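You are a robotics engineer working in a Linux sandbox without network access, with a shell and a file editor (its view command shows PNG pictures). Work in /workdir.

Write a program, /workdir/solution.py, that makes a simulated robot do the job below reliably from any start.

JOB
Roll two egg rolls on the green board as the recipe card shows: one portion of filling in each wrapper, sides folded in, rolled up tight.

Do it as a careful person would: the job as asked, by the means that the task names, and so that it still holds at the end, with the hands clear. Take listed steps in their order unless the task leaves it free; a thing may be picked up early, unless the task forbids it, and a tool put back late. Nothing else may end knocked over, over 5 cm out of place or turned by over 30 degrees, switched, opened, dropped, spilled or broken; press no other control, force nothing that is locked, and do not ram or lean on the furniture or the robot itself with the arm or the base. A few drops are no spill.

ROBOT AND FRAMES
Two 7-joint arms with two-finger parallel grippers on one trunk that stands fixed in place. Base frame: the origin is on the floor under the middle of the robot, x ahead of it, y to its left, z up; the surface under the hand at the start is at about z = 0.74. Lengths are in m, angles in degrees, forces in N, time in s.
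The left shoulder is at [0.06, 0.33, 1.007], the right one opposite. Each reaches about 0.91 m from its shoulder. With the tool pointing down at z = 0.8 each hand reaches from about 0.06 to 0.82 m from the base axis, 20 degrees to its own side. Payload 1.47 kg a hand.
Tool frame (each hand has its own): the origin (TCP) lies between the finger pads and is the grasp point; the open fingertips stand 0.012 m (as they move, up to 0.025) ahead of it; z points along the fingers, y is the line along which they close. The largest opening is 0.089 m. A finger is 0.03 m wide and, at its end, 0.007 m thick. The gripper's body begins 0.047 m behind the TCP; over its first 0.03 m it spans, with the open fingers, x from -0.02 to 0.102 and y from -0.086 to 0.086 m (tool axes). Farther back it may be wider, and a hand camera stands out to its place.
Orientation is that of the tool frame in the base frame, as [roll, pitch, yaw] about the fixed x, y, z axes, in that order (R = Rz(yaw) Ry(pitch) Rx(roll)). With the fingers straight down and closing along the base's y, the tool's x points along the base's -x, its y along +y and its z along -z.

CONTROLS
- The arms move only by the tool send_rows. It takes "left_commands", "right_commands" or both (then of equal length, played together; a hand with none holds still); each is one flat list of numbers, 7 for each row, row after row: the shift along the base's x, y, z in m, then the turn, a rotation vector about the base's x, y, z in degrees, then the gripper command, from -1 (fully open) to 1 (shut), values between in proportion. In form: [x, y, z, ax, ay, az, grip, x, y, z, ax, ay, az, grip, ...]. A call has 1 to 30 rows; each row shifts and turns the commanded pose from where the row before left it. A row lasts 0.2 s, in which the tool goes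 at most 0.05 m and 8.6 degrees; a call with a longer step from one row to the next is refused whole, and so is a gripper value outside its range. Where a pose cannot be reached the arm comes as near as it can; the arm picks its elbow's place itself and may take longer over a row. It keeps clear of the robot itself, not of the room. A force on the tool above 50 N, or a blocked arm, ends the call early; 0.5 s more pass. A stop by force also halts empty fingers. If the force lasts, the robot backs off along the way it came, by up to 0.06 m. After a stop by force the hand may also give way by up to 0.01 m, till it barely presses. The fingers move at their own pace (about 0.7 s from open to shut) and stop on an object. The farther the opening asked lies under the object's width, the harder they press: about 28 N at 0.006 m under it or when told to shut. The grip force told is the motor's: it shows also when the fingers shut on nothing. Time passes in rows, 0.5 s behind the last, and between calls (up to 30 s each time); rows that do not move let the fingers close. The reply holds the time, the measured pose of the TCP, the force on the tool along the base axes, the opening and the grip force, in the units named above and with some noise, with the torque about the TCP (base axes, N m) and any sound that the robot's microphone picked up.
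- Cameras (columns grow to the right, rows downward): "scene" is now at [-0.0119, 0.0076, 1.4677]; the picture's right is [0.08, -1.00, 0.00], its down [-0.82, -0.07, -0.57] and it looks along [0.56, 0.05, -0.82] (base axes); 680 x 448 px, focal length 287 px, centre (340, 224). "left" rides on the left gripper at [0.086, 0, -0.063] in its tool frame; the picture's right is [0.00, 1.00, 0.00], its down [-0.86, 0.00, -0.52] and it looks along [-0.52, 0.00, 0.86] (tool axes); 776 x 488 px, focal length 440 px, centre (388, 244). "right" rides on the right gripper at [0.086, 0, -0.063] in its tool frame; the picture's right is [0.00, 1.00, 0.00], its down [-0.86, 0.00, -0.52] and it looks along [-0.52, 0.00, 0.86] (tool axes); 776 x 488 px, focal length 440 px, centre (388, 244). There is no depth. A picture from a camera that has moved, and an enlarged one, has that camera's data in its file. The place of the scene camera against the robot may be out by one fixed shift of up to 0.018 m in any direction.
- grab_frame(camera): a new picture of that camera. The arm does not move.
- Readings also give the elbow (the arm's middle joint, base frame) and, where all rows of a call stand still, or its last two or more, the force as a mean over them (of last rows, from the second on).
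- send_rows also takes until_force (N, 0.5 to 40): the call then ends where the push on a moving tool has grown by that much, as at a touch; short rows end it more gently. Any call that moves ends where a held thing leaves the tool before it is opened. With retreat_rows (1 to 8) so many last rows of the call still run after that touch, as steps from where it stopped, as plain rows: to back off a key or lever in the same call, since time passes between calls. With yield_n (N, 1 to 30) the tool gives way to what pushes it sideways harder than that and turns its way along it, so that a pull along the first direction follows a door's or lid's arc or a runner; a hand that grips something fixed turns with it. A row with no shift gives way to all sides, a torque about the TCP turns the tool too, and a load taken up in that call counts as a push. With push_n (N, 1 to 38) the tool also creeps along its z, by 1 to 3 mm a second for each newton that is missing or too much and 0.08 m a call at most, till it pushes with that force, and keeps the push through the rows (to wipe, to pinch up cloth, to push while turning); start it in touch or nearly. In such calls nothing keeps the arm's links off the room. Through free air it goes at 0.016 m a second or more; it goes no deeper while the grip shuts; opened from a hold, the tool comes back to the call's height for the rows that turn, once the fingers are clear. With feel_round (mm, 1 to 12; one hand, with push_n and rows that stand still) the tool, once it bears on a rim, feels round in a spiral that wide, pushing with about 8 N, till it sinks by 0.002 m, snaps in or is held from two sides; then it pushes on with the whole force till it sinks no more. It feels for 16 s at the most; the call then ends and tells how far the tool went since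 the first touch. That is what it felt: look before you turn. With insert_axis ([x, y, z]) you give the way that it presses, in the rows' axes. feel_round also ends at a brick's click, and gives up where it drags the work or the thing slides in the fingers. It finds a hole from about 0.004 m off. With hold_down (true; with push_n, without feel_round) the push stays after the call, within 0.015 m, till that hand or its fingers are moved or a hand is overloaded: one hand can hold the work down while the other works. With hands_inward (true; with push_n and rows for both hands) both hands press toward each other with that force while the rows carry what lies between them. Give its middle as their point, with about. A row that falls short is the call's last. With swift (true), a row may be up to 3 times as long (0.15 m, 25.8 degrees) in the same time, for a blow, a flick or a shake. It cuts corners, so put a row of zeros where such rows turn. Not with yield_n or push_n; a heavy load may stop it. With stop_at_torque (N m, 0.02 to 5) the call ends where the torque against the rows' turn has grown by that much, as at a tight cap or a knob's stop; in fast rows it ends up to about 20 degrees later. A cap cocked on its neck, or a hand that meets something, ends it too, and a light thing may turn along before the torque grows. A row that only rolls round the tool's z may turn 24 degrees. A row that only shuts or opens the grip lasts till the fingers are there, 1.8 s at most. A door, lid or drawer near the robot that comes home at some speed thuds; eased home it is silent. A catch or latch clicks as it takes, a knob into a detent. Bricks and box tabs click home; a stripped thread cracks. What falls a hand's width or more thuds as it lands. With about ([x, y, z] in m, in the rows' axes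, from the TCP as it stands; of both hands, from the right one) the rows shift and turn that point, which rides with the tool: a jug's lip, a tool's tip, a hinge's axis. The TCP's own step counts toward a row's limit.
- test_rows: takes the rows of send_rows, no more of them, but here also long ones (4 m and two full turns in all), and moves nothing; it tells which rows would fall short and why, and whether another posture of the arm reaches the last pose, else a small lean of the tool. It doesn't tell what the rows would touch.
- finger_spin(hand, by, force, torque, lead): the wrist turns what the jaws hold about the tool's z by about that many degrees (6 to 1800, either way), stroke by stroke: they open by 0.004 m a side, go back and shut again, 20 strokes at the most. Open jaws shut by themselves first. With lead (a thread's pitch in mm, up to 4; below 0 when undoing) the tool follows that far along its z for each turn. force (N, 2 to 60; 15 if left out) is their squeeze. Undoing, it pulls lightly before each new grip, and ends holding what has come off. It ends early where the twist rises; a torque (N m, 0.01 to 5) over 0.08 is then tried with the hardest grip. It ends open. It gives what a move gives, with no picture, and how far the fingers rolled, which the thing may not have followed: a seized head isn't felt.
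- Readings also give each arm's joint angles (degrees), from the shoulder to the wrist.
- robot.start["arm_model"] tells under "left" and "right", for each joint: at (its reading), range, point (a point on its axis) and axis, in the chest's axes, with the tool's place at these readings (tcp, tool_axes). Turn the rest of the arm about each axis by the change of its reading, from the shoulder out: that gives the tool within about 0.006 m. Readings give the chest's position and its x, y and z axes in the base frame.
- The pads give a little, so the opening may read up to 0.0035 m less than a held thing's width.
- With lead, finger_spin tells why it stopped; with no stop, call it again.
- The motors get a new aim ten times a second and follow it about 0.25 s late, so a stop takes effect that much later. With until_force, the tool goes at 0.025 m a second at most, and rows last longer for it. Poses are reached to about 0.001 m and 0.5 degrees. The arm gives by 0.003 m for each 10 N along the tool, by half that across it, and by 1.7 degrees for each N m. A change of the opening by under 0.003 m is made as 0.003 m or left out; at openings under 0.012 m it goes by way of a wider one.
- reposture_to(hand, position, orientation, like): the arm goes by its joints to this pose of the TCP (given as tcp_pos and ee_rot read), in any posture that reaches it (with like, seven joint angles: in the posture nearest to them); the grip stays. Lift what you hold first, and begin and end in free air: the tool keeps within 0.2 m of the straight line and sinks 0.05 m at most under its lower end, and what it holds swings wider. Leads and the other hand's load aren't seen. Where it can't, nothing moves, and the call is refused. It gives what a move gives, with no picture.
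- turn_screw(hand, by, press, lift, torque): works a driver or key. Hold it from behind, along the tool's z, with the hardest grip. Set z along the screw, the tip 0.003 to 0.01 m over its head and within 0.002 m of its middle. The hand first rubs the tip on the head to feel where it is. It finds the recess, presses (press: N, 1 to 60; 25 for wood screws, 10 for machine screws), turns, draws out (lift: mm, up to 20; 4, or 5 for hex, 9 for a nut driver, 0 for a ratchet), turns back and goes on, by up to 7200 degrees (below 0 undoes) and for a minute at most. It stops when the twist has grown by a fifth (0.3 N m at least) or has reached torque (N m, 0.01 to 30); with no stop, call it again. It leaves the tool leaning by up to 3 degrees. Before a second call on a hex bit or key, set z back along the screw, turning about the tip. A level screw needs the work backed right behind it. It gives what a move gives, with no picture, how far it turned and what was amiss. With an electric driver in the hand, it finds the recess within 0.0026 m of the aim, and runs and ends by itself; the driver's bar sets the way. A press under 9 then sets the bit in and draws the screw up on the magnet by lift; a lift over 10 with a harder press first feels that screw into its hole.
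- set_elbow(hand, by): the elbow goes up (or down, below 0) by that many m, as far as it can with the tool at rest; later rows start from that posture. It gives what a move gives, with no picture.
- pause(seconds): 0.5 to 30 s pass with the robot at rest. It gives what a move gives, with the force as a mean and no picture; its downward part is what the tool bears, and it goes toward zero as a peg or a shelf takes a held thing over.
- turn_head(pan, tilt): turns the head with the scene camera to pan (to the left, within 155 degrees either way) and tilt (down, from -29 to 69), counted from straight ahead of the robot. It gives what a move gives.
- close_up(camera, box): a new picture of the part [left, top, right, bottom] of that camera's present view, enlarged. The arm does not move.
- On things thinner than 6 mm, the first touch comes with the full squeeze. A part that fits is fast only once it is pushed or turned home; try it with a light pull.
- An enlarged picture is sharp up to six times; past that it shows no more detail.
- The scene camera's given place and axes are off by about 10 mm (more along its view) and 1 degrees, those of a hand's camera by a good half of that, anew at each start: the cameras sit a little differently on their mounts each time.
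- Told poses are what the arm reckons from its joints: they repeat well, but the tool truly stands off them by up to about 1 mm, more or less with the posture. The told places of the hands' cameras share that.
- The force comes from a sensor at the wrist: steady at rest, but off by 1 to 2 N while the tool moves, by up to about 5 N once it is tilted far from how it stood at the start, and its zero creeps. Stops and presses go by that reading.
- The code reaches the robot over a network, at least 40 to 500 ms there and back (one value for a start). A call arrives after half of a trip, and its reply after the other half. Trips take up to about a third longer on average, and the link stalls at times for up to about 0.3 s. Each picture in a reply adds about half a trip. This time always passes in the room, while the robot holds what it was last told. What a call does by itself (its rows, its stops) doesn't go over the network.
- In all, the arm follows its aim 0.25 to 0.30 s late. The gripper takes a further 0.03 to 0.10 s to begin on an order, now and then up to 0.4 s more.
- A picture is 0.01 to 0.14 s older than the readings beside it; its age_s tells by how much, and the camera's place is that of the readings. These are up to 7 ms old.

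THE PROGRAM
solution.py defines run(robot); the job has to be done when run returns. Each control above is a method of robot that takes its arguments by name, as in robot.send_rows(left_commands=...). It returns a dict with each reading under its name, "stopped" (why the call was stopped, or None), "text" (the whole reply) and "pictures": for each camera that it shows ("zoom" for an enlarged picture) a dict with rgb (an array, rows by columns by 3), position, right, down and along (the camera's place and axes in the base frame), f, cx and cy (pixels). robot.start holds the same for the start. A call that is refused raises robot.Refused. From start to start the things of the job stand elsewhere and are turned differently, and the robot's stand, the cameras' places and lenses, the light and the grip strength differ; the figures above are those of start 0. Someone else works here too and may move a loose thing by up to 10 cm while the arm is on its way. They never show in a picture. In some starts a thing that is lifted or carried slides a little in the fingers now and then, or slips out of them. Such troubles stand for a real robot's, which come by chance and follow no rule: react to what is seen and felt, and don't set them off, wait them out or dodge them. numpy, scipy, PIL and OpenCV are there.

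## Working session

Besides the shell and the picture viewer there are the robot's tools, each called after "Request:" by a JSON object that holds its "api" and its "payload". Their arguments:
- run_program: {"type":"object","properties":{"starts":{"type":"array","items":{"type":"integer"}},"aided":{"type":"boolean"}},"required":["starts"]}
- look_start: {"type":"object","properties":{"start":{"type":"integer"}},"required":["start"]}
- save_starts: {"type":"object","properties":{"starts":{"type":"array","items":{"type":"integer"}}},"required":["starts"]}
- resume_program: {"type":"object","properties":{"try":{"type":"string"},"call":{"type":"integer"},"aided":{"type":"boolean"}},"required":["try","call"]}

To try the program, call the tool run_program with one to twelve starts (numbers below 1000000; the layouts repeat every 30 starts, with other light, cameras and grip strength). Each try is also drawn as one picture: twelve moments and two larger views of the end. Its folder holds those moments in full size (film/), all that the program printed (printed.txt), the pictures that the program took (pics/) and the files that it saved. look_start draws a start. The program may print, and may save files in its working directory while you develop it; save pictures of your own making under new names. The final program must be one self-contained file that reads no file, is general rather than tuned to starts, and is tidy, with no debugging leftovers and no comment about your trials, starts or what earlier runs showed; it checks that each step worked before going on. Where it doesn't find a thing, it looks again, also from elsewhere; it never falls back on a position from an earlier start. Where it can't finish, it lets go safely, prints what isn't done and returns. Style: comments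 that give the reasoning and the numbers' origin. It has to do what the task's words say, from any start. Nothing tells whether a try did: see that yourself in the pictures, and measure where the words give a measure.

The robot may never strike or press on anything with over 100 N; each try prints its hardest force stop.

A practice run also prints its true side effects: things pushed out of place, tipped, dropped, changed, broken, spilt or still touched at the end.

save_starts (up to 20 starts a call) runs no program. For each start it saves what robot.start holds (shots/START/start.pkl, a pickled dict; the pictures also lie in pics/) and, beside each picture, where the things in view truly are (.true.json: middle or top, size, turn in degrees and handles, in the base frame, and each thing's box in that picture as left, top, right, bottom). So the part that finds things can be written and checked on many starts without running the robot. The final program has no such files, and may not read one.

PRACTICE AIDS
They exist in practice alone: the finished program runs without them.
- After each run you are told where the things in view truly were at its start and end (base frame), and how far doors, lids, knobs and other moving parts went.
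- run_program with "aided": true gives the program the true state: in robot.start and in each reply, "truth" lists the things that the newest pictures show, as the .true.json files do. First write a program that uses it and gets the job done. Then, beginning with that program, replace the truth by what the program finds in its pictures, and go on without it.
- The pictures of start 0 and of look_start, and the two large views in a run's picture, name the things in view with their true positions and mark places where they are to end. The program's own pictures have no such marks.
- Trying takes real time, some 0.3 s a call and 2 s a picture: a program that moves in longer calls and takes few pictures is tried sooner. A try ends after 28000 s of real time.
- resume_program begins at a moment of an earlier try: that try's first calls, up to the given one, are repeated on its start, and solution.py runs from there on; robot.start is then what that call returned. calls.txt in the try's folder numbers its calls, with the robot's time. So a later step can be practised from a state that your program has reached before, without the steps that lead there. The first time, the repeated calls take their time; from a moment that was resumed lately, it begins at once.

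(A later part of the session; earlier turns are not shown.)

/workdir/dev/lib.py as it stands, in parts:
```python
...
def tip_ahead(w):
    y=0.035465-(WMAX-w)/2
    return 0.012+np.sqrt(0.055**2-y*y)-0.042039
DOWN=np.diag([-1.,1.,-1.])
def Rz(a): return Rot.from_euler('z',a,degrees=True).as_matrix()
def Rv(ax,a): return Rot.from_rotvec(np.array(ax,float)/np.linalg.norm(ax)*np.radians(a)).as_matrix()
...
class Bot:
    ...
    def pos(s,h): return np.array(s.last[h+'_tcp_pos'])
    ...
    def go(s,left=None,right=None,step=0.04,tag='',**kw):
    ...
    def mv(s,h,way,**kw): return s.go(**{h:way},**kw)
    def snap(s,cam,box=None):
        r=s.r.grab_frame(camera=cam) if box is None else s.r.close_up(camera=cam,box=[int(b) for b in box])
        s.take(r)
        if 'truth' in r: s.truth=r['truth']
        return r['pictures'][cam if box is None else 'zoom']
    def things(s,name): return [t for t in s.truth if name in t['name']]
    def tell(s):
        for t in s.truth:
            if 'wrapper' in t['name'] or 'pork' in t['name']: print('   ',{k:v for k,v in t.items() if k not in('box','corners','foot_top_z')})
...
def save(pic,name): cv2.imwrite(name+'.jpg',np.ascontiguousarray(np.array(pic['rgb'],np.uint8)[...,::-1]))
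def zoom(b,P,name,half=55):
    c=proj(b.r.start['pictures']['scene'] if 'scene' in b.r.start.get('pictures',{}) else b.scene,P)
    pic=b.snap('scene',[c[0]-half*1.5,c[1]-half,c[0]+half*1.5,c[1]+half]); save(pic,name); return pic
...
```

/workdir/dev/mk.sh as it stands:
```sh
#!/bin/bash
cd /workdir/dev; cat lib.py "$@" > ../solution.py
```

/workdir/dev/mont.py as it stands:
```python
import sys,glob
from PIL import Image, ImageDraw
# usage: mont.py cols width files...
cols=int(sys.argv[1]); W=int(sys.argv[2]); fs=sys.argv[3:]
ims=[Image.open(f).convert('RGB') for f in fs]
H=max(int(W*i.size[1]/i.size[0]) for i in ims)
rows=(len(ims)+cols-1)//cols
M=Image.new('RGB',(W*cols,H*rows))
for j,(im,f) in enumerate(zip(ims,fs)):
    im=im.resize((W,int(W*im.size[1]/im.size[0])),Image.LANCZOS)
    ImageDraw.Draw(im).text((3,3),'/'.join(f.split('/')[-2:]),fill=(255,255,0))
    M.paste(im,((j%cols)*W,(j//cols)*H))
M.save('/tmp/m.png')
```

Request:
{"api": "run_program", "payload": {"starts": [0,1,2], "aided": true}}

```text
start 0: the program ran to its end; ended at 34 s after 21 calls; force stops 0; side effects: none; picture: runs/005_start0/film.png
truly, at the start (base frame, m): square wrapper middle [0.513, 0.282, 0.753], its own corners [[0.416, 0.399, 0.753], [0.396, 0.185, 0.753], [0.61, 0.165, 0.753], [0.63, 0.379, 0.753]], 100% lying open; square wrapper middle [0.489, 0.033, 0.753], its own corners [[0.392, 0.15, 0.753], [0.372, -0.064, 0.753], [0.586, -0.084, 0.753], [0.606, 0.13, 0.753]], 100% lying open; pork filling portion middle [0.545, -0.25, 0.756], turned -67.0 degrees; pork filling portion middle [0.609, -0.223, 0.756], turned -67.0 degrees; green rolling board middle [0.501, 0.157, 0.746], turned -95.0 degrees; square filling dish middle [0.577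, -0.236, 0.746], turned -67.0 degrees; recipe card middle [0.799, 0.079, 0.873], turned -89.0 degrees; mini egg roll middle [0.44, -0.51, 0.757], turned 0.0 degrees; mini egg roll middle [0.56, -0.51, 0.757], turned 0.0 degrees; mini egg roll middle [0.44, -0.562, 0.757], turned 0.0 degrees
truly, at the end (base frame, m): square wrapper middle [0.513, 0.282, 0.753], its own corners [[0.416, 0.399, 0.753], [0.396, 0.185, 0.753], [0.61, 0.165, 0.753], [0.63, 0.379, 0.753]], 100% lying open; square wrapper middle [0.489, 0.033, 0.753], its own corners [[0.392, 0.15, 0.753], [0.372, -0.064, 0.753], [0.586, -0.084, 0.753], [0.606, 0.13, 0.753]], 100% lying open; pork filling portion middle [0.489, 0.261, 0.767], turned -102.0 degrees; green rolling board middle [0.501, 0.157, 0.746], turned -95.0 degrees; recipe card middle [0.799, 0.079, 0.873], turned -89.0 degrees
t=9.6 real=1.0 right p=[0.5443, -0.25, 0.7723] rot=[179.9, -0.1, 113.2] F=[-0.3, 0.0, 0.0] w=0.0276 g=0.3 stop=None 
[up] t=11.1 real=1.3 right p=[0.5453, -0.2502, 0.8402] rot=[179.8, -0.1, 113.2] F=[-0.2, 0.3, -0.7] w=0.0276 g=0.7 stop=None 
[{'name': 'pork filling portion', 'centre': [0.545, -0.25, 0.824], 'size': [0.095, 0.029, 0.023], 'yaw': -67.0, 'tilt': 0, 'foot_top_z': [0.813, 0.836]}, {'name': 'pork filling portion', 'centre': [0.609, -0.222, 0.756], 'size': [0.095, 0.029, 0.023], 'yaw': -67.0, 'tilt': 1, 'foot_top_z': [0.744, 0.769]}]
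[carry] t=13.5 real=2.1 right p=[0.442, 0.0376, 0.8396] rot=[-180.0, 0.3, 84.6] F=[0.1, -0.2, -0.8] w=0.0276 g=0.5 stop=None 
[lower] t=14.7 real=2.0 right p=[0.4425, 0.0379, 0.781] rot=[-179.9, 0.2, 84.3] F=[-0.2, 0.0, -1.0] w=0.0276 g=0.5 stop=None 
[open] t=16.1 real=1.9 right p=[0.4425, 0.037, 0.7815] rot=[-179.9, 0.2, 84.3] F=[-0.4, 0.1, -0.1] w=0.0445 g=0.0 stop=None 
[up] t=17.4 real=1.2 right p=[0.4411, 0.0382, 0.8793] rot=[-179.9, 0.2, 84.4] F=[-0.4, 0.2, -0.7] w=0.0445 g=0.0 stop=None 
[above] t=20.4 real=1.7 right p=[0.609, -0.2224, 0.8601] rot=[-179.9, 0.1, 113.0] F=[-0.4, 0.2, -0.2] w=0.0445 g=0.1 stop=None 
[down] t=22.8 real=1.4 right p=[0.6086, -0.2236, 0.772] rot=[-179.8, 0.1, 113.0] F=[-0.4, 0.2, -0.4] w=0.0445 g=0.0 stop=None 
[close] t=24.0 real=0.9 right p=[0.609, -0.2234, 0.7723] rot=[-179.9, 0.1, 113.0] F=[-0.2, 0.5, -0.2] w=0.0335 g=0.0 stop=None 
[close 0.0265] t=25.4 real=1.2 right p=[0.609, -0.2234, 0.7724] rot=[-179.9, 0.1, 113.0] F=[-0.3, 0.2, 0.1] w=0.026 g=1.3 stop=None 
[up] t=26.9 real=1.5 right p=[0.6083, -0.2232, 0.8404] rot=[-179.9, 0.1, 113.1] F=[0.0, 0.2, -1.2] w=0.026 g=1.7 stop=None 
[{'name': 'pork filling portion', 'centre': [0.443, 0.037, 0.765], 'size': [0.095, 0.029, 0.023], 'yaw': -97.0, 'tilt': 0, 'foot_top_z': [0.754, 0.777]}, {'name': 'pork filling portion', 'centre': [0.608, -0.223, 0.824], 'size': [0.095, 0.029, 0.023], 'yaw': -67.0, 'tilt': 1, 'foot_top_z': [0.812, 0.837]}]
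[carry] t=30.6 real=4.8 right p=[0.4733, 0.2601, 0.8399] rot=[180.0, -0.4, 86.4] F=[-0.1, 0.0, -0.7] w=0.026 g=2.1 stop=None 
[lower] t=31.6 real=1.4 right p=[0.4704, 0.2647, 0.8255] rot=[179.9, -0.4, 86.1] F=[0.0, 0.0, -1.2] w=0.026 g=1.6 stop=None 
[open] t=32.9 real=2.4 right p=[0.4707, 0.2647, 0.825] rot=[179.9, -0.4, 86.1] F=[-0.3, 0.4, -0.3] w=0.0449 g=0.1 stop=None 
[up] t=33.9 real=0.6 right p=[0.4705, 0.2646, 0.8287] rot=[179.9, -0.5, 86.1] F=[-0.2, 0.1, -0.5] w=0.0449 g=0.0 stop=None

start 1: the program ran to its end; ended at 41 s after 21 calls; force stops 0; side effects: none; picture: runs/005_start1/film.png
truly, at the start (base frame, m): square wrapper middle [0.609, 0.299, 0.753], its own corners [[0.51, 0.414, 0.753], [0.494, 0.2, 0.753], [0.709, 0.184, 0.753], [0.724, 0.399, 0.753]], 100% lying open; square wrapper middle [0.591, 0.05, 0.753], its own corners [[0.492, 0.165, 0.753], [0.476, -0.05, 0.753], [0.691, -0.065, 0.753], [0.706, 0.149, 0.753]], 100% lying open; pork filling portion middle [0.604, -0.251, 0.756], turned -98.0 degrees; pork filling portion middle [0.673, -0.26, 0.756], turned -98.0 degrees; green rolling board middle [0.6, 0.175, 0.746], turned -94.0 degrees; square filling dish middle [0.639, -0.255, 0.746], turned -98.0 degrees
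truly, at the end (base frame, m): square wrapper middle [0.609, 0.299, 0.753], its own corners [[0.51, 0.414, 0.753], [0.494, 0.2, 0.753], [0.709, 0.184, 0.753], [0.724, 0.399, 0.753]], 100% lying open; square wrapper middle [0.591, 0.05, 0.753], its own corners [[0.492, 0.165, 0.753], [0.476, -0.05, 0.753], [0.691, -0.065, 0.753], [0.706, 0.149, 0.753]], 100% lying open; pork filling portion middle [0.603, -0.25, 0.756], turned -98.0 degrees; pork filling portion middle [0.588, 0.155, 0.765], turned -93.0 degrees; green rolling board middle [0.6, 0.175, 0.746], turned -94.0 degrees; recipe card middle [0.933, 0.057, 0.873], turned -102.0 degrees; square filling dish middle [0.639, -0.255, 0.746], turned -98.0 degrees
.2] w=0.0284 g=0.5 stop=None 
[up] t=12.7 real=1.5 right p=[0.6034, -0.2512, 0.8406] rot=[-179.9, 0.2, 81.9] F=[-0.2, 0.2, -0.2] w=0.0284 g=0.1 stop=None 
[{'name': 'pork filling portion', 'centre': [0.603, -0.25, 0.756], 'size': [0.095, 0.029, 0.023], 'yaw': -98.0, 'tilt': 1, 'foot_top_z': [0.744, 0.769]}, {'name': 'pork filling portion', 'centre': [0.673, -0.26, 0.756], 'size': [0.095, 0.029, 0.023], 'yaw': -98.0, 'tilt': 1, 'foot_top_z': [0.744, 0.769]}]
[carry] t=15.9 real=1.7 right p=[0.545, 0.0532, 0.8396] rot=[179.9, 0.1, 85.8] F=[0.1, 0.1, 0.6] w=0.0284 g=0.1 stop=None 
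[lower] t=17.3 real=1.4 right p=[0.5439, 0.053, 0.7809] rot=[179.9, 0.0, 85.8] F=[-0.2, 0.2, 0.5] w=0.0284 g=0.0 stop=None 
[open] t=18.9 real=1.3 right p=[0.5435, 0.053, 0.7808] rot=[-180.0, 0.0, 85.8] F=[-0.1, 0.1, 0.1] w=0.0452 g=0.1 stop=None 
[up] t=20.5 real=1.4 right p=[0.5438, 0.0532, 0.8797] rot=[179.8, -0.2, 85.9] F=[-0.3, -0.4, -0.2] w=0.0452 g=0.1 stop=None 
[above] t=24.0 real=2.0 right p=[0.6732, -0.2593, 0.8605] rot=[-179.9, -0.1, 82.2] F=[-0.2, 0.1, 0.3] w=0.0452 g=0.2 stop=None 
[down] t=26.8 real=1.8 right p=[0.6738, -0.2605, 0.7715] rot=[-179.9, -0.1, 82.1] F=[0.2, 0.2, 0.1] w=0.0452 g=0.1 stop=None 
[close] t=28.0 real=0.7 right p=[0.6739, -0.2604, 0.7716] rot=[-179.9, -0.1, 82.2] F=[0.2, 0.2, 0.0] w=0.0344 g=0.0 stop=None 
[close 0.0270] t=30.4 real=1.8 right p=[0.6738, -0.2604, 0.7716] rot=[-179.9, -0.1, 82.2] F=[0.3, 0.0, 0.2] w=0.0276 g=0.7 stop=stopped in row 2 (right hand): the held thing left the tool; the commanded pose is now the measured one 
[up] t=32.1 real=1.7 right p=[0.6726, -0.2595, 0.8403] rot=[-179.9, -0.1, 82.2] F=[-0.2, 0.4, -0.7] w=0.0276 g=1.0 stop=None 
[{'name': 'pork filling portion', 'centre': [0.603, -0.25, 0.756], 'size': [0.095, 0.029, 0.023], 'yaw': -98.0, 'tilt': 1, 'foot_top_z': [0.744, 0.769]}, {'name': 'pork filling portion', 'centre': [0.674, -0.26, 0.825], 'size': [0.095, 0.029, 0.023], 'yaw': -98.0, 'tilt': 1, 'foot_top_z': [0.812, 0.837]}]
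[carry] t=36.2 real=3.8 right p=[0.591, 0.1561, 0.84] rot=[179.8, 0.0, 84.7] F=[0.2, -0.1, -0.2] w=0.0276 g=0.3 stop=None 
[lower] t=37.5 real=1.4 right p=[0.5892, 0.1584, 0.8389] rot=[179.7, 0.0, 84.8] F=[0.0, 0.0, -0.3] w=0.0276 g=0.1 stop=None 
[open] t=39.0 real=3.1 right p=[0.5893, 0.1583, 0.8388] rot=[179.8, 0.0, 84.8] F=[-0.1, 0.2, 0.2] w=0.0452 g=0.2 stop=None 
[up] t=40.4 real=1.0 right p=[0.5875, 0.1606, 0.8397] rot=[179.8, -0.2, 84.8] F=[-0.1, 0.2, 0.3] w=0.0452 g=0.1 stop=None

start 2: the program ran to its end; ended at 35 s after 21 calls; force stops 0; side effects: none; picture: runs/005_start2/film.png
truly, at the start (base frame, m): square wrapper middle [0.566, 0.341, 0.753], its own corners [[0.456, 0.447, 0.753], [0.46, 0.232, 0.753], [0.675, 0.236, 0.753], [0.671, 0.451, 0.753]], 100% lying open; square wrapper middle [0.571, 0.091, 0.753], its own corners [[0.461, 0.197, 0.753], [0.465, -0.018, 0.753], [0.68, -0.014, 0.753], [0.676, 0.201, 0.753]], 100% lying open; pork filling portion middle [0.496, -0.155, 0.756], turned -91.0 degrees; pork filling portion middle [0.566, -0.156, 0.756], turned -91.0 degrees; green rolling board middle [0.568, 0.216, 0.746], turned -89.0 degrees; square filling dish middle [0.531, -0.155, 0.746], turned -91.0 degrees; mini egg roll middle [0.49, -0.41, 0.757], turned 0.0 degrees; mini egg roll middle [0.61, -0.41, 0.757], turned 0.0 degrees; recipe card middle [0.86, 0.279, 0.873], turned -95.0 degrees
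truly, at the end (base frame, m): square wrapper middle [0.566, 0.341, 0.753], its own corners [[0.456, 0.447, 0.753], [0.46, 0.232, 0.753], [0.675, 0.236, 0.753], [0.671, 0.451, 0.753]], 100% lying open; square wrapper middle [0.571, 0.091, 0.753], its own corners [[0.461, 0.197, 0.753], [0.465, -0.018, 0.753], [0.68, -0.014, 0.753], [0.676, 0.201, 0.753]], 100% lying open; pork filling portion middle [0.524, 0.092, 0.765], turned -89.0 degrees; pork filling portion middle [0.526, 0.205, 0.765], turned -89.0 degrees; green rolling board middle [0.568, 0.216, 0.746], turned -89.0 degrees; recipe card middle [0.86, 0.279, 0.873], turned -95.0 degrees; square filling dish middle [0.531, -0.155, 0.746], turned -91.0 degrees
 0.0260] t=10.8 real=1.7 right p=[0.496, -0.1549, 0.7723] rot=[-179.8, -0.2, 89.0] F=[-0.1, 0.2, 0.1] w=0.0265 g=2.5 stop=None 
[up] t=12.3 real=1.7 right p=[0.4961, -0.1546, 0.8396] rot=[-179.8, -0.2, 89.0] F=[0.1, 0.2, -0.4] w=0.0265 g=0.8 stop=None 
[{'name': 'pork filling portion', 'centre': [0.497, -0.154, 0.824], 'size': [0.095, 0.029, 0.023], 'yaw': -91.0, 'tilt': 0, 'foot_top_z': [0.813, 0.836]}, {'name': 'pork filling portion', 'centre': [0.566, -0.156, 0.756], 'size': [0.095, 0.029, 0.023], 'yaw': -91.0, 'tilt': 1, 'foot_top_z': [0.744, 0.769]}]
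[carry] t=15.6 real=2.8 right p=[0.5228, 0.0899, 0.841] rot=[179.7, 0.1, 91.2] F=[-0.1, 0.2, -0.2] w=0.0265 g=1.7 stop=None 
[lower] t=17.9 real=3.7 right p=[0.5238, 0.0913, 0.7806] rot=[179.7, 0.1, 91.2] F=[0.2, -0.3, -0.1] w=0.0265 g=1.3 stop=None 
[open] t=19.2 real=1.7 right p=[0.5238, 0.0913, 0.7805] rot=[179.7, 0.1, 91.2] F=[0.0, -0.1, 0.1] w=0.0452 g=0.0 stop=None 
[up] t=20.6 real=1.3 right p=[0.5223, 0.091, 0.8807] rot=[179.7, 0.1, 91.2] F=[0.0, 0.0, 0.2] w=0.0452 g=0.0 stop=None 
[above] t=22.8 real=1.2 right p=[0.5653, -0.1563, 0.8595] rot=[-179.7, 0.0, 89.1] F=[-0.3, 0.0, -0.3] w=0.0452 g=0.0 stop=None 
[down] t=24.5 real=1.0 right p=[0.5657, -0.1563, 0.7714] rot=[-179.7, 0.1, 89.0] F=[0.3, 0.0, 0.1] w=0.0452 g=0.1 stop=None 
[close] t=25.6 real=0.8 right p=[0.567, -0.1562, 0.7716] rot=[-179.7, 0.1, 89.0] F=[0.3, 0.1, 0.3] w=0.0344 g=0.1 stop=None 
[close 0.0255] t=26.9 real=1.1 right p=[0.567, -0.1562, 0.7717] rot=[-179.7, 0.1, 89.0] F=[0.5, 0.1, 0.5] w=0.0265 g=1.8 stop=None 
[up] t=28.4 real=1.4 right p=[0.5653, -0.1556, 0.8404] rot=[-179.7, 0.1, 89.0] F=[-0.1, -0.1, -0.5] w=0.0265 g=1.8 stop=None 
[{'name': 'pork filling portion', 'centre': [0.524, 0.092, 0.765], 'size': [0.095, 0.029, 0.023], 'yaw': -89.0, 'tilt': 0, 'foot_top_z': [0.753, 0.777]}, {'name': 'pork filling portion', 'centre': [0.566, -0.155, 0.825], 'size': [0.095, 0.029, 0.023], 'yaw': -91.0, 'tilt': 3, 'foot_top_z': [0.812, 0.838]}]
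[carry] t=31.5 real=3.3 right p=[0.5286, 0.2158, 0.8399] rot=[179.9, -0.1, 90.4] F=[0.5, 1.0, -0.3] w=0.0265 g=2.2 stop=None 
[lower] t=32.4 real=1.1 right p=[0.5285, 0.2171, 0.8393] rot=[179.9, -0.1, 90.4] F=[-0.2, 0.1, -0.3] w=0.0265 g=1.0 stop=None 
[open] t=34.0 real=3.7 right p=[0.5286, 0.2169, 0.8391] rot=[179.9, -0.1, 90.4] F=[0.1, 0.3, 0.3] w=0.0448 g=0.0 stop=None 
[up] t=34.9 real=0.5 right p=[0.5281, 0.2182, 0.8391] rot=[179.9, -0.2, 90.4] F=[0.0, 0.0, 0.2] w=0.0452 g=0.1 stop=None
```

```bash
cd /workdir; grep -E "close 0|\[up|carry|lower" runs/00[567]*/printed.txt | sed 's/real=.*F=/F=/'
```

```text
runs/005_start0/printed.txt:[close 0.0275] t=9.6 F=[-0.3, 0.0, 0.0] w=0.0276 g=0.3 stop=None 
runs/005_start0/printed.txt:[up] t=11.1 F=[-0.2, 0.3, -0.7] w=0.0276 g=0.7 stop=None 
runs/005_start0/printed.txt:[carry] t=13.5 F=[0.1, -0.2, -0.8] w=0.0276 g=0.5 stop=None 
runs/005_start0/printed.txt:[lower] t=14.7 F=[-0.2, 0.0, -1.0] w=0.0276 g=0.5 stop=None 
runs/005_start0/printed.txt:[up] t=17.4 F=[-0.4, 0.2, -0.7] w=0.0445 g=0.0 stop=None 
runs/005_start0/printed.txt:[close 0.0265] t=25.4 F=[-0.3, 0.2, 0.1] w=0.026 g=1.3 stop=None 
runs/005_start0/printed.txt:[up] t=26.9 F=[0.0, 0.2, -1.2] w=0.026 g=1.7 stop=None 
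runs/005_start0/printed.txt:[carry] t=30.6 F=[-0.1, 0.0, -0.7] w=0.026 g=2.1 stop=None 
runs/005_start0/printed.txt:[lower] t=31.6 F=[0.0, 0.0, -1.2] w=0.026 g=1.6 stop=None 
runs/005_start0/printed.txt:[up] t=33.9 F=[-0.2, 0.1, -0.5] w=0.0449 g=0.0 stop=None 
runs/005_start1/printed.txt:[close 0.0280] t=11.0 F=[-0.1, -0.2, 0.2] w=0.0284 g=0.5 stop=None 
runs/005_start1/printed.txt:[up] t=12.7 F=[-0.2, 0.2, -0.2] w=0.0284 g=0.1 stop=None 
runs/005_start1/printed.txt:[carry] t=15.9 F=[0.1, 0.1, 0.6] w=0.0284 g=0.1 stop=None 
runs/005_start1/printed.txt:[lower] t=17.3 F=[-0.2, 0.2, 0.5] w=0.0284 g=0.0 stop=None 
runs/005_start1/printed.txt:[up] t=20.5 F=[-0.3, -0.4, -0.2] w=0.0452 g=0.1 stop=None 
runs/005_start1/printed.txt:[close 0.0270] t=30.4 F=[0.3, 0.0, 0.2] w=0.0276 g=0.7 stop=stopped in row 2 (right hand): the held thing left the tool; the commanded pose is now the measured one 
runs/005_start1/printed.txt:[up] t=32.1 F=[-0.2, 0.4, -0.7] w=0.0276 g=1.0 stop=None 
runs/005_start1/printed.txt:[carry] t=36.2 F=[0.2, -0.1, -0.2] w=0.0276 g=0.3 stop=None 
runs/005_start1/printed.txt:[lower] t=37.5 F=[0.0, 0.0, -0.3] w=0.0276 g=0.1 stop=None 
runs/005_start1/printed.txt:[up] t=40.4 F=[-0.1, 0.2, 0.3] w=0.0452 g=0.1 stop=None 
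runs/005_start2/printed.txt:[close 0.0260] t=10.8 F=[-0.1, 0.2, 0.1] w=0.0265 g=2.5 stop=None 
runs/005_start2/printed.txt:[up] t=12.3 F=[0.1, 0.2, -0.4] w=0.0265 g=0.8 stop=None 
runs/005_start2/printed.txt:[carry] t=15.6 F=[-0.1, 0.2, -0.2] w=0.0265 g=1.7 stop=None 
runs/005_start2/printed.txt:[lower] t=17.9 F=[0.2, -0.3, -0.1] w=0.0265 g=1.3 stop=None 
runs/005_start2/printed.txt:[up] t=20.6 F=[0.0, 0.0, 0.2] w=0.0452 g=0.0 stop=None 
runs/005_start2/printed.txt:[close 0.0255] t=26.9 F=[0.5, 0.1, 0.5] w=0.0265 g=1.8 stop=None 
runs/005_start2/printed.txt:[up] t=28.4 F=[-0.1, -0.1, -0.5] w=0.0265 g=1.8 stop=None 
runs/005_start2/printed.txt:[carry] t=31.5 F=[0.5, 1.0, -0.3] w=0.0265 g=2.2 stop=None 
runs/005_start2/printed.txt:[lower] t=32.4 F=[-0.2, 0.1, -0.3] w=0.0265 g=1.0 stop=None 
runs/005_start2/printed.txt:[up] t=34.9 F=[0.0, 0.0, 0.2] w=0.0452 g=0.1 stop=None 
```

```bash
cd /workdir/dev; cat >> lib.py <<'EOF'
def frame(t):
    c=np.array(t['own_corners']); ctr=c.mean(0)
    u=c[2]-c[1]+c[3]-c[0]; u[2]=0; u/=np.linalg.norm(u); v=np.cross(Z,u)
    return ctr,u,v,np.degrees(np.arctan2(u[1],u[0]))
EOF
cat > e3.py <<'EOF'
def run(robot):
    b=Bot(robot)
    W=sorted(b.things('wrapper'),key=lambda t:t['centre'][1])
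    b.go(left={'p':[0.35,0.45,1.0]})
    for i,h,off,w0 in((0,'right',-0.1075+0.008,0.04),(1,'left',0.1075-0.022,0.03)):
        ctr,u,v,yaw=frame(W[i])
        R=Rz(yaw)@DOWN
        p=ctr+v*off
        b.mv(h,{'p':[p[0],p[1],0.80],'R':R,'w':w0},tag='above')
        b.mv(h,{'p':[p[0],p[1],0.783]},tag='near')
        b.mv(h,{'p':[p[0],p[1],0.770],'n':10},until_force=2,tag='touch')
        save(b.snap(h),h+'0')
        b.mv(h,{'n':4},push_n=5,tag='press')
        b.mv(h,{'w':0.015,'n':2},push_n=5,tag='half')
        save(b.snap(h),h+'1')
        b.mv(h,{'w':0.0,'n':2},push_n=5,tag='shut')
        save(b.snap(h),h+'2')
        b.mv(h,{'p':b.pos(h)+Z*0.03,'n':4},tag='lift')
        save(b.snap(h),h+'3'); b.tell()
        zoom(b,ctr,h+'4',40)
        b.mv(h,{'p':b.pos(h)+Z*0.01-np.sign(off)*v*0.04,'n':4},tag='over')
        b.mv(h,{'p':b.pos(h)-Z*0.02-np.sign(off)*v*0.04,'n':4},tag='over')
        zoom(b,ctr,h+'5',40)
        b.mv(h,{'w':0.02,'n':2},tag='open')
        b.mv(h,{'p':b.pos(h)+Z*0.12,'n':6},tag='up')
        save(b.snap(h),h+'6'); b.tell()
        b.mv(h,{'p':[0.35,-0.3 if h=='right' else 0.45,1.0]},tag='away')
        zoom(b,ctr,h+'7',40)
EOF
./mk.sh e3.py
```

```text
(no output)
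```

Request:
{"api": "run_program", "payload": {"starts": [0], "aided": true}}

```text
start 0: the program ran to its end; ended at 50 s after 41 calls; force stops 0; side effects: none; picture: runs/006_start0/film.png
truly, at the start (base frame, m): square wrapper middle [0.513, 0.282, 0.753], its own corners [[0.416, 0.399, 0.753], [0.396, 0.185, 0.753], [0.61, 0.165, 0.753], [0.63, 0.379, 0.753]], 100% lying open; square wrapper middle [0.489, 0.033, 0.753], its own corners [[0.392, 0.15, 0.753], [0.372, -0.064, 0.753], [0.586, -0.084, 0.753], [0.606, 0.13, 0.753]], 100% lying open; pork filling portion middle [0.545, -0.25, 0.756], turned -67.0 degrees; pork filling portion middle [0.609, -0.223, 0.756], turned -67.0 degrees; green rolling board middle [0.501, 0.157, 0.746], turned -95.0 degrees; square filling dish middle [0.577, -0.236, 0.746], turned -67.0 degrees; recipe card middle [0.799, 0.079, 0.873], turned -89.0 degrees; mini egg roll middle [0.44, -0.51, 0.757], turned 0.0 degrees; mini egg roll middle [0.56, -0.51, 0.757], turned 0.0 degrees; mini egg roll middle [0.44, -0.562, 0.757], turned 0.0 degrees
truly, at the end (base frame, m): square wrapper middle [0.512, 0.272, 0.757], its own corners [[0.408, 0.27, 0.781], [0.398, 0.203, 0.753], [0.612, 0.183, 0.753], [0.618, 0.258, 0.78]], 65% lying open; square wrapper middle [0.489, 0.035, 0.756], its own corners [[0.39, 0.129, 0.753], [0.388, 0.044, 0.787], [0.596, 0.026, 0.768], [0.604, 0.106, 0.753]], 67% lying open; pork filling portion middle [0.545, -0.25, 0.756], turned -67.0 degrees; pork filling portion middle [0.609, -0.223, 0.756], turned -67.0 degrees; mini egg roll middle [0.44, -0.51, 0.757], turned 0.0 degrees; square filling dish middle [0.577, -0.236, 0.746], turned -67.0 degrees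; mini egg roll middle [0.44, -0.562, 0.757], turned 0.0 degrees; mini egg roll middle [0.56, -0.51, 0.757], turned 0.0 degrees; mini egg roll middle [0.44, -0.614, 0.757], turned 0.0 degrees; mini egg roll middle [0.56, -0.562, 0.757], turned 0.0 degrees; small baking sheet middle [0.5, -0.588, 0.745], turned -90.0 degrees; green rolling board middle [0.501, 0.157, 0.746], turned -95.0 degrees; mini egg roll middle [0.44, -0.666, 0.757], turned 0.0 degrees; mini egg roll middle [0.56, -0.614, 0.757], turned 0.0 degrees
es on the row's line, as far along as the tool got 
[press] t=31.2 real=5.7 left p=[0.5218, 0.3666, 0.7784] rot=[179.9, -0.1, 174.7] F=[-2.1, 1.0, 6.5] w=0.03 g=0.7 stop=None 
[half] t=32.7 real=5.6 left p=[0.5225, 0.3669, 0.779] rot=[180.0, 0.2, 174.5] F=[0.4, -0.4, 3.9] w=0.0137 g=0.0 stop=None 
[shut] t=38.7 real=24.2 left p=[0.5223, 0.3667, 0.7786] rot=[-179.9, 0.0, 174.5] F=[-0.6, 0.8, 6.5] w=0.0052 g=6.2 stop=None 
[lift] t=40.3 real=5.7 left p=[0.5211, 0.3669, 0.8063] rot=[-179.9, -0.2, 174.5] F=[-0.1, 0.0, -0.4] w=0.0052 g=6.3 stop=None 
    {'name': 'square wrapper', 'centre': [0.514, 0.299, 0.759], 'top_z': 0.79, 'own_corners': [[0.434, 0.416, 0.753], [0.398, 0.204, 0.753], [0.612, 0.185, 0.753], [0.615, 0.4, 0.753]], 'lies_open': 0.94}
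    {'name': 'square wrapper', 'centre': [0.489, 0.035, 0.756], 'top_z': 0.787, 'own_corners': [[0.39, 0.129, 0.753], [0.388, 0.044, 0.787], [0.596, 0.026, 0.768], [0.604, 0.106, 0.753]], 'lies_open': 0.67}
    {'name': 'pork filling portion', 'centre': [0.545, -0.25, 0.756], 'size': [0.095, 0.029, 0.023], 'yaw': -67.0, 'tilt': 0}
    {'name': 'pork filling portion', 'centre': [0.609, -0.223, 0.756], 'size': [0.095, 0.029, 0.023], 'yaw': -67.0, 'tilt': 0}
[over] t=42.1 real=4.7 left p=[0.5174, 0.3275, 0.8157] rot=[-179.9, -0.2, 174.5] F=[-0.3, 0.4, 0.2] w=0.0052 g=6.2 stop=None 
[over] t=43.5 real=4.4 left p=[0.514, 0.2872, 0.7956] rot=[-179.9, -0.2, 174.5] F=[-0.1, 0.2, 0.2] w=0.0052 g=5.6 stop=None 
[open] t=45.0 real=3.9 left p=[0.5139, 0.2874, 0.796] rot=[-179.9, -0.2, 174.5] F=[-0.1, 0.6, 0.1] w=0.02 g=0.0 stop=None 
[up] t=46.9 real=4.9 left p=[0.5142, 0.2868, 0.916] rot=[-179.9, 0.1, 174.5] F=[-0.2, 0.0, -0.1] w=0.02 g=0.1 stop=None 
    {'name': 'square wrapper', 'centre': [0.512, 0.272, 0.757], 'top_z': 0.781, 'own_corners': [[0.408, 0.27, 0.781], [0.398, 0.203, 0.753], [0.612, 0.183, 0.753], [0.618, 0.258, 0.78]], 'lies_open': 0.65}
    {'name': 'square wrapper', 'centre': [0.489, 0.035, 0.756], 'top_z': 0.787, 'own_corners': [[0.39, 0.129, 0.753], [0.388, 0.044, 0.787], [0.596, 0.026, 0.768], [0.604, 0.106, 0.753]], 'lies_open': 0.67}
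    {'name': 'pork filling portion', 'centre': [0.545, -0.25, 0.756], 'size': [0.095, 0.029, 0.023], 'yaw': -67.0, 'tilt': 0}
    {'name': 'pork filling portion', 'centre': [0.609, -0.223, 0.756], 'size': [0.095, 0.029, 0.023], 'yaw': -67.0, 'tilt': 0}
[away] t=49.3 real=1.3 left p=[0.3494, 0.4499, 1.0005] rot=[-179.9, 0.2, 174.6] F=[0.1, 0.0, 0.5] w=0.02 g=0.0 stop=None
```

```bash
cd /workdir; d=$(ls -d runs/* | tail -1); grep -v pork $d/printed.txt | head -24; python3 dev/mont.py 4 480 $d/right?.jpg $d/left?.jpg
```

```text
[] t=3.0 real=1.7 left p=[0.3505, 0.4487, 1.0003] rot=[180.0, 0.0, -179.9] F=[-0.2, 0.1, 0.1] w=0.0888 g=0.0 stop=None 
[above] t=5.4 real=1.4 right p=[0.4803, -0.0663, 0.7998] rot=[180.0, 0.2, 174.7] F=[-0.9, 0.3, -0.4] w=0.0404 g=0.0 stop=None 
[near] t=6.2 real=1.0 right p=[0.4789, -0.0659, 0.7832] rot=[180.0, 0.0, 174.7] F=[-0.3, 0.2, -0.2] w=0.0404 g=0.0 stop=None 
[touch] t=8.0 real=3.8 right p=[0.4796, -0.0656, 0.7782] rot=[179.9, 0.0, 174.7] F=[-0.3, -0.1, -0.2] w=0.0404 g=0.1 stop=stopped in row 6 (right hand): the force on the tool changed by as much as was asked; the commanded pose now lies on the row's line, as far along as the tool got 
[press] t=9.6 real=4.8 right p=[0.48, -0.0645, 0.7775] rot=[179.6, 0.0, 174.9] F=[-2.0, 0.3, 5.5] w=0.0408 g=0.7 stop=None 
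[half] t=10.8 real=4.3 right p=[0.481, -0.0635, 0.779] rot=[179.6, 0.2, 174.5] F=[-1.2, 1.5, 6.7] w=0.0152 g=0.6 stop=None 
[shut] t=12.8 real=8.2 right p=[0.4812, -0.0639, 0.7786] rot=[179.8, 0.1, 174.8] F=[-0.5, 1.1, 4.6] w=0.0032 g=28.0 stop=None 
[lift] t=14.5 real=7.0 right p=[0.4798, -0.0662, 0.8054] rot=[-179.8, -0.2, 174.8] F=[-0.1, 0.6, -0.3] w=0.0032 g=27.8 stop=None 
    {'name': 'square wrapper', 'centre': [0.513, 0.282, 0.753], 'top_z': 0.753, 'own_corners': [[0.416, 0.399, 0.753], [0.396, 0.185, 0.753], [0.61, 0.165, 0.753], [0.63, 0.379, 0.753]], 'lies_open': 1.0}
    {'name': 'square wrapper', 'centre': [0.487, 0.011, 0.758], 'top_z': 0.791, 'own_corners': [[0.39, 0.126, 0.753], [0.383, -0.09, 0.753], [0.57, -0.107, 0.753], [0.604, 0.106, 0.753]], 'lies_open': 0.96}
[over] t=16.3 real=6.7 right p=[0.4832, -0.0253, 0.8159] rot=[-179.8, -0.2, 174.8] F=[-0.2, -0.2, -0.2] w=0.0032 g=27.8 stop=None 
[over] t=17.7 real=6.7 right p=[0.4873, 0.0145, 0.7953] rot=[-179.8, -0.2, 174.7] F=[-0.3, 0.0, 0.0] w=0.0032 g=27.8 stop=None 
[open] t=19.3 real=5.2 right p=[0.4871, 0.0148, 0.7954] rot=[-179.8, -0.2, 174.8] F=[-0.3, 0.0, -0.3] w=0.02 g=0.1 stop=None 
[up] t=21.3 real=4.3 right p=[0.4871, 0.0137, 0.9159] rot=[-179.9, -0.1, 174.7] F=[-0.4, 0.4, -0.4] w=0.02 g=0.0 stop=None 
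    {'name': 'square wrapper', 'centre': [0.513, 0.282, 0.753], 'top_z': 0.753, 'own_corners': [[0.416, 0.399, 0.753], [0.396, 0.185, 0.753], [0.61, 0.165, 0.753], [0.63, 0.379, 0.753]], 'lies_open': 1.0}
    {'name': 'square wrapper', 'centre': [0.489, 0.035, 0.756], 'top_z': 0.787, 'own_corners': [[0.39, 0.129, 0.753], [0.388, 0.044, 0.787], [0.596, 0.026, 0.768], [0.604, 0.106, 0.753]], 'lies_open': 0.67}
[away] t=24.1 real=1.4 right p=[0.3496, -0.2996, 0.9988] rot=[180.0, 0.0, 174.7] F=[-0.4, 0.3, 0.1] w=0.02 g=0.0 stop=None 
[above] t=27.1 real=1.5 left p=[0.5205, 0.3685, 0.8006] rot=[179.9, -0.1, 174.8] F=[-0.5, -0.1, 0.3] w=0.03 g=0.0 stop=None 
[near] t=27.9 real=1.1 left p=[0.5207, 0.367, 0.7823] rot=[179.9, -0.2, 174.8] F=[-0.2, -0.1, 0.6] w=0.03 g=0.0 stop=None 
[touch] t=29.6 real=3.6 left p=[0.5216, 0.3666, 0.7787] rot=[179.9, -0.1, 174.7] F=[-0.1, 0.2, 0.6] w=0.03 g=0.0 stop=stopped in row 6 (left hand): the force on the tool changed by as much as was asked; the commanded pose now lies on the row's line, as far along as the tool got 
[press] t=31.2 real=5.7 left p=[0.5218, 0.3666, 0.7784] rot=[179.9, -0.1, 174.7] F=[-2.1, 1.0, 6.5] w=0.03 g=0.7 stop=None 
[half] t=32.7 real=5.6 left p=[0.5225, 0.3669, 0.779] rot=[180.0, 0.2, 174.5] F=[0.4, -0.4, 3.9] w=0.0137 g=0.0 stop=None 
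[shut] t=38.7 real=24.2 left p=[0.5223, 0.3667, 0.7786] rot=[-179.9, 0.0, 174.5] F=[-0.6, 0.8, 6.5] w=0.0052 g=6.2 stop=None 
[lift] t=40.3 real=5.7 left p=[0.5211, 0.3669, 0.8063] rot=[-179.9, -0.2, 174.5] F=[-0.1, 0.0, -0.4] w=0.0052 g=6.3 stop=None 
```

View /tmp/m.png

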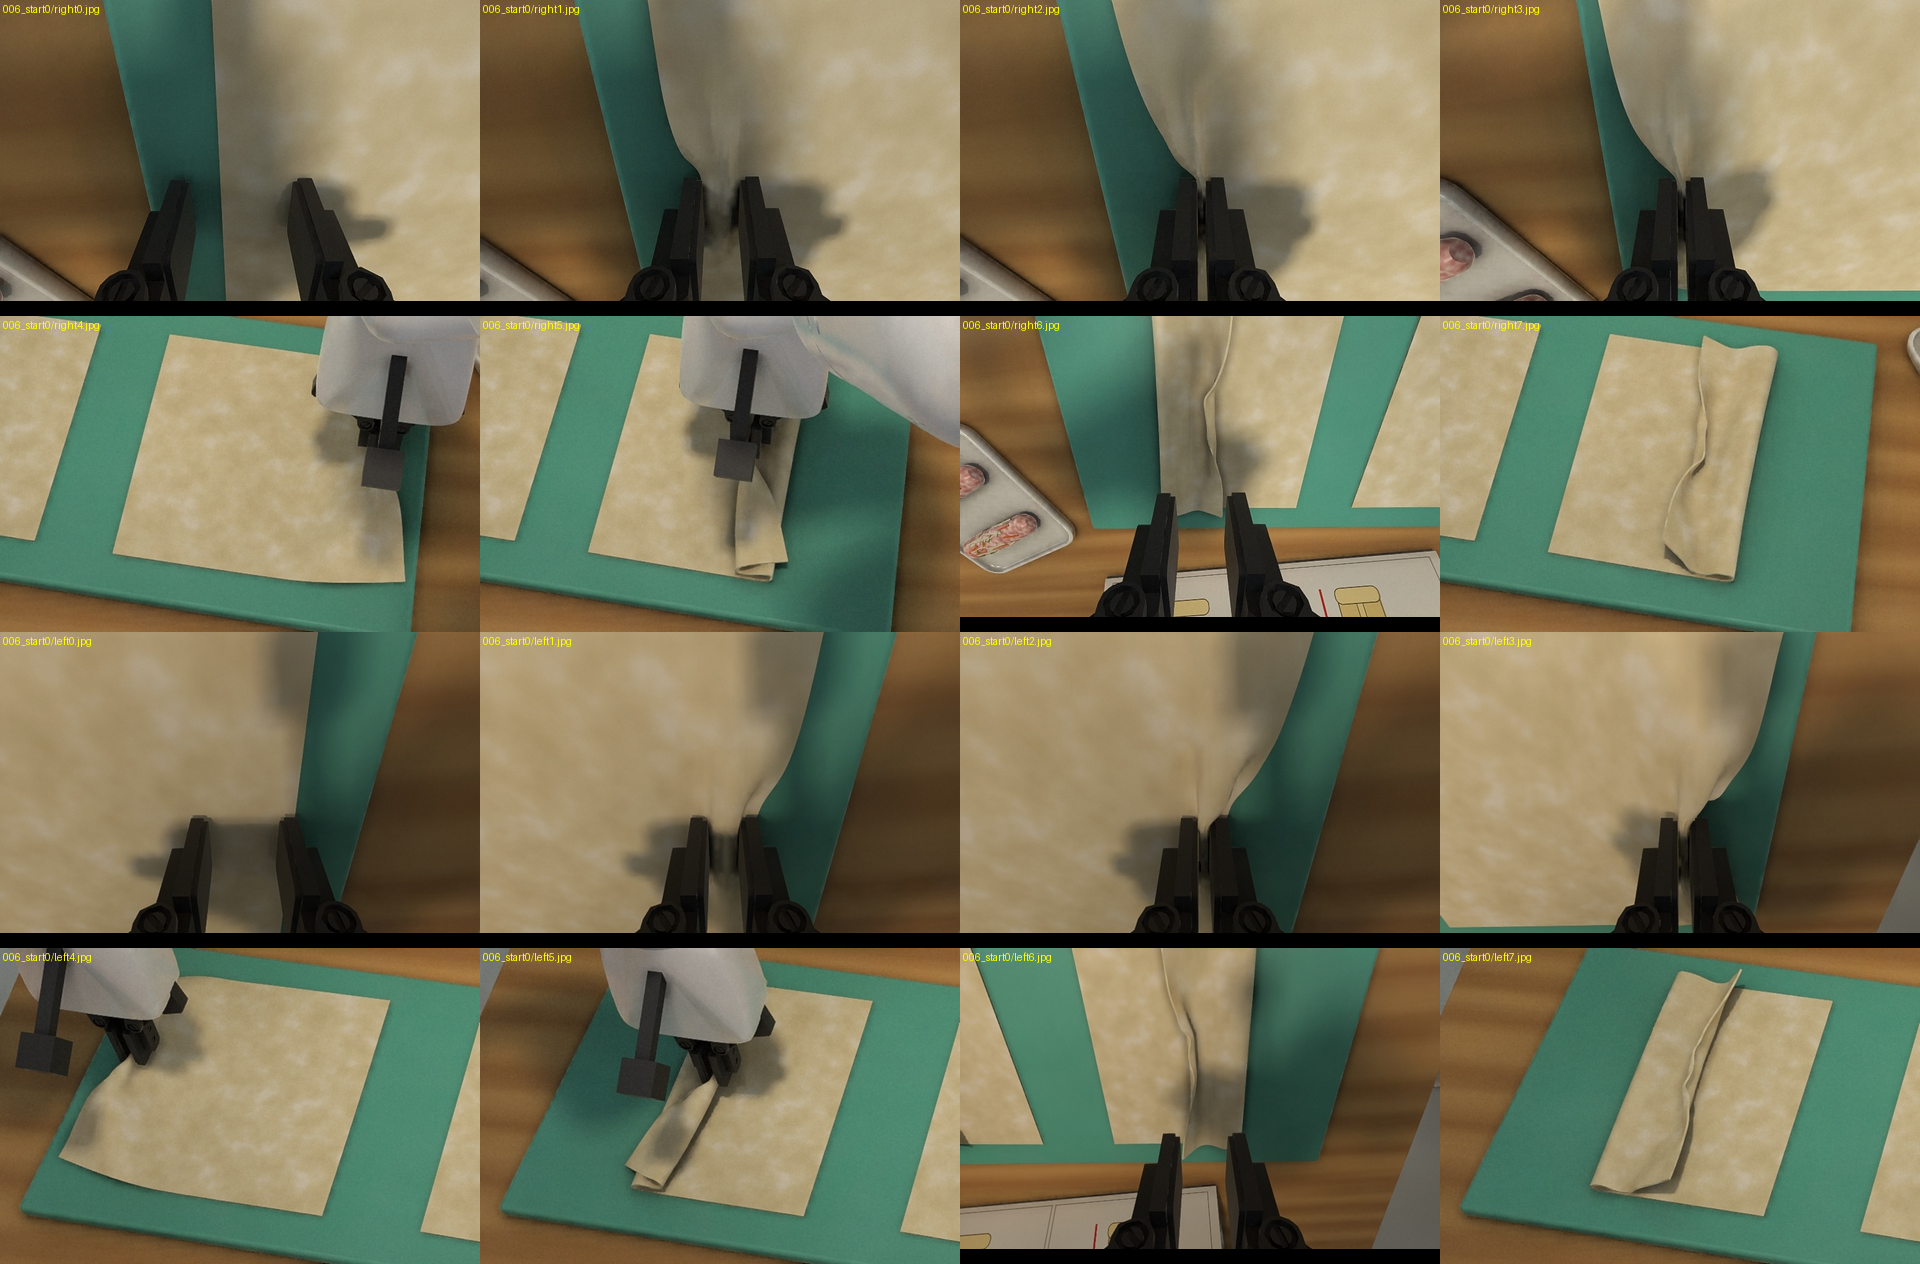

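```bash
cd /workdir/dev; python3 - <<'EOF'
import pickle
T={i:pickle.load(open(f'/workdir/shots/{i}/start.pkl','rb'))['left_tcp_pos'] for i in range(15)}
open('lib.py','a').write('''
STARTS=%r
def which(robot):
    p=np.array(robot.start['left_tcp_pos'])
    return min(STARTS,key=lambda k:np.linalg.norm(p-STARTS[k]))
def place_filling(b,f,tp,yaw,h='right'):
    fp=np.array(f['centre']); R=Rz(f['yaw'])@DOWN
    b.mv(h,[{'p':[fp[0],fp[1],0.84],'R':R,'w':0.045},{'p':[fp[0],fp[1],fp[2]+0.016],'step':0.02}],tag='down')
    b.mv(h,[{'w':0.034,'n':1},{'w':0.0263,'n':2}],tag='close')
    R=Rz(yaw-90)@DOWN
    b.mv(h,[{'p':[fp[0],fp[1],0.82],'step':0.02},{'p':[tp[0],tp[1],0.82],'R':R},{'p':[tp[0],tp[1],0.781],'step':0.015}],tag='carry')
    b.mv(h,[{'w':0.045,'n':2},{'p':[tp[0],tp[1],0.85]}],tag='open')
'''%T)
EOF
cat > e4.py <<'EOF'
def side(b,h,ctr,u,v,yaw,s,din,tilt,tag,ua=-0.01,push=4,vend=0.008,lean=30):
    n=s*v; w0=din+0.012
    R0=Rz(yaw)@DOWN
    ax=np.cross(n,Z)   # positive turn about ax lifts the outward side
    R=Rv(ax,-tilt)@R0
    edge=ctr+u*ua+n*0.1075
    tip=edge+n*(w0/2-din)
    def tcp(t,R,w=0.01): return t-R[:,2]*tip_ahead(w)
    b.mv(h,[{'p':tcp(tip+Z*0.05,R),'R':R,'w':w0},{'p':tcp(tip+Z*0.004,R),'step':0.02}],tag='near')
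    b.mv(h,{'p':b.pos(h)-Z*0.008,'n':6},until_force=2,tag='touch')
    b.mv(h,{'n':2},push_n=push,tag='press')
    k=4
    b.mv(h,[{'p':b.pos(h)-n*(w0-0.004)/2,'w':0.004,'n':k,'ramp':1}],push_n=push,tag='sweep')
    save(b.snap(h),tag+'0')
    b.mv(h,[{'w':0.0,'n':1}],tag='shut')
    t0=b.pos(h)+b.R(h)[:,2]*tip_ahead(0.004)
    a0=(t0-ctr)@n
    way=[]
    for k in range(1,11):
        th=np.pi*k/10*0.88
        mid=(a0+vend)/2; rad=(a0-vend)/2
        a=a0+(vend-a0)*(1-np.cos(th))/(1-np.cos(np.pi*.88))
        t=t0+n*(a-a0)+Z*(0.042*np.sin(th)+0.004*k/10)
        Rk=Rv(ax,lean*k/10)@R
        way.append({'p':tcp(t,Rk),'R':Rk})
    b.mv(h,way,tag='arc')
    save(b.snap(h),tag+'1')
    b.mv(h,[{'w':0.02,'n':2},{'p':b.pos(h)-b.R(h)[:,2]*0.04,'n':3},{'p':ctr+Z*0.15+u*0.03,'R':R0,'w':0.06}],tag='open')
    save(b.snap(h),tag+'2'); b.tell()
def run(robot):
    b=Bot(robot); k=which(robot)
    din,tilt,lean={0:(0.012,0,30),6:(0.016,2,30),7:(0.022,2,30),8:(0.016,10,45),10:(0.010,20,50),12:(0.016,2,0)}[k]
    W=sorted(b.things('wrapper'),key=lambda t:t['centre'][1])
    F=sorted(b.things('pork'),key=lambda t:t['centre'][0])
    b.go(left={'p':[0.35,0.45,1.0]})
    ctr,u,v,yaw=frame(W[0])
    place_filling(b,F[0],ctr-u*0.04,yaw)
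    side(b,'right',ctr,u,v,yaw,-1,din,tilt,'r',lean=lean)
    side(b,'right',ctr,u,v,yaw,1,din,tilt,'s',lean=lean)
    b.mv('right',{'p':[0.35,-0.3,1.0]},tag='away')
    zoom(b,ctr,'t',40)
EOF
./mk.sh e4.py
```

```text
(no output)
```

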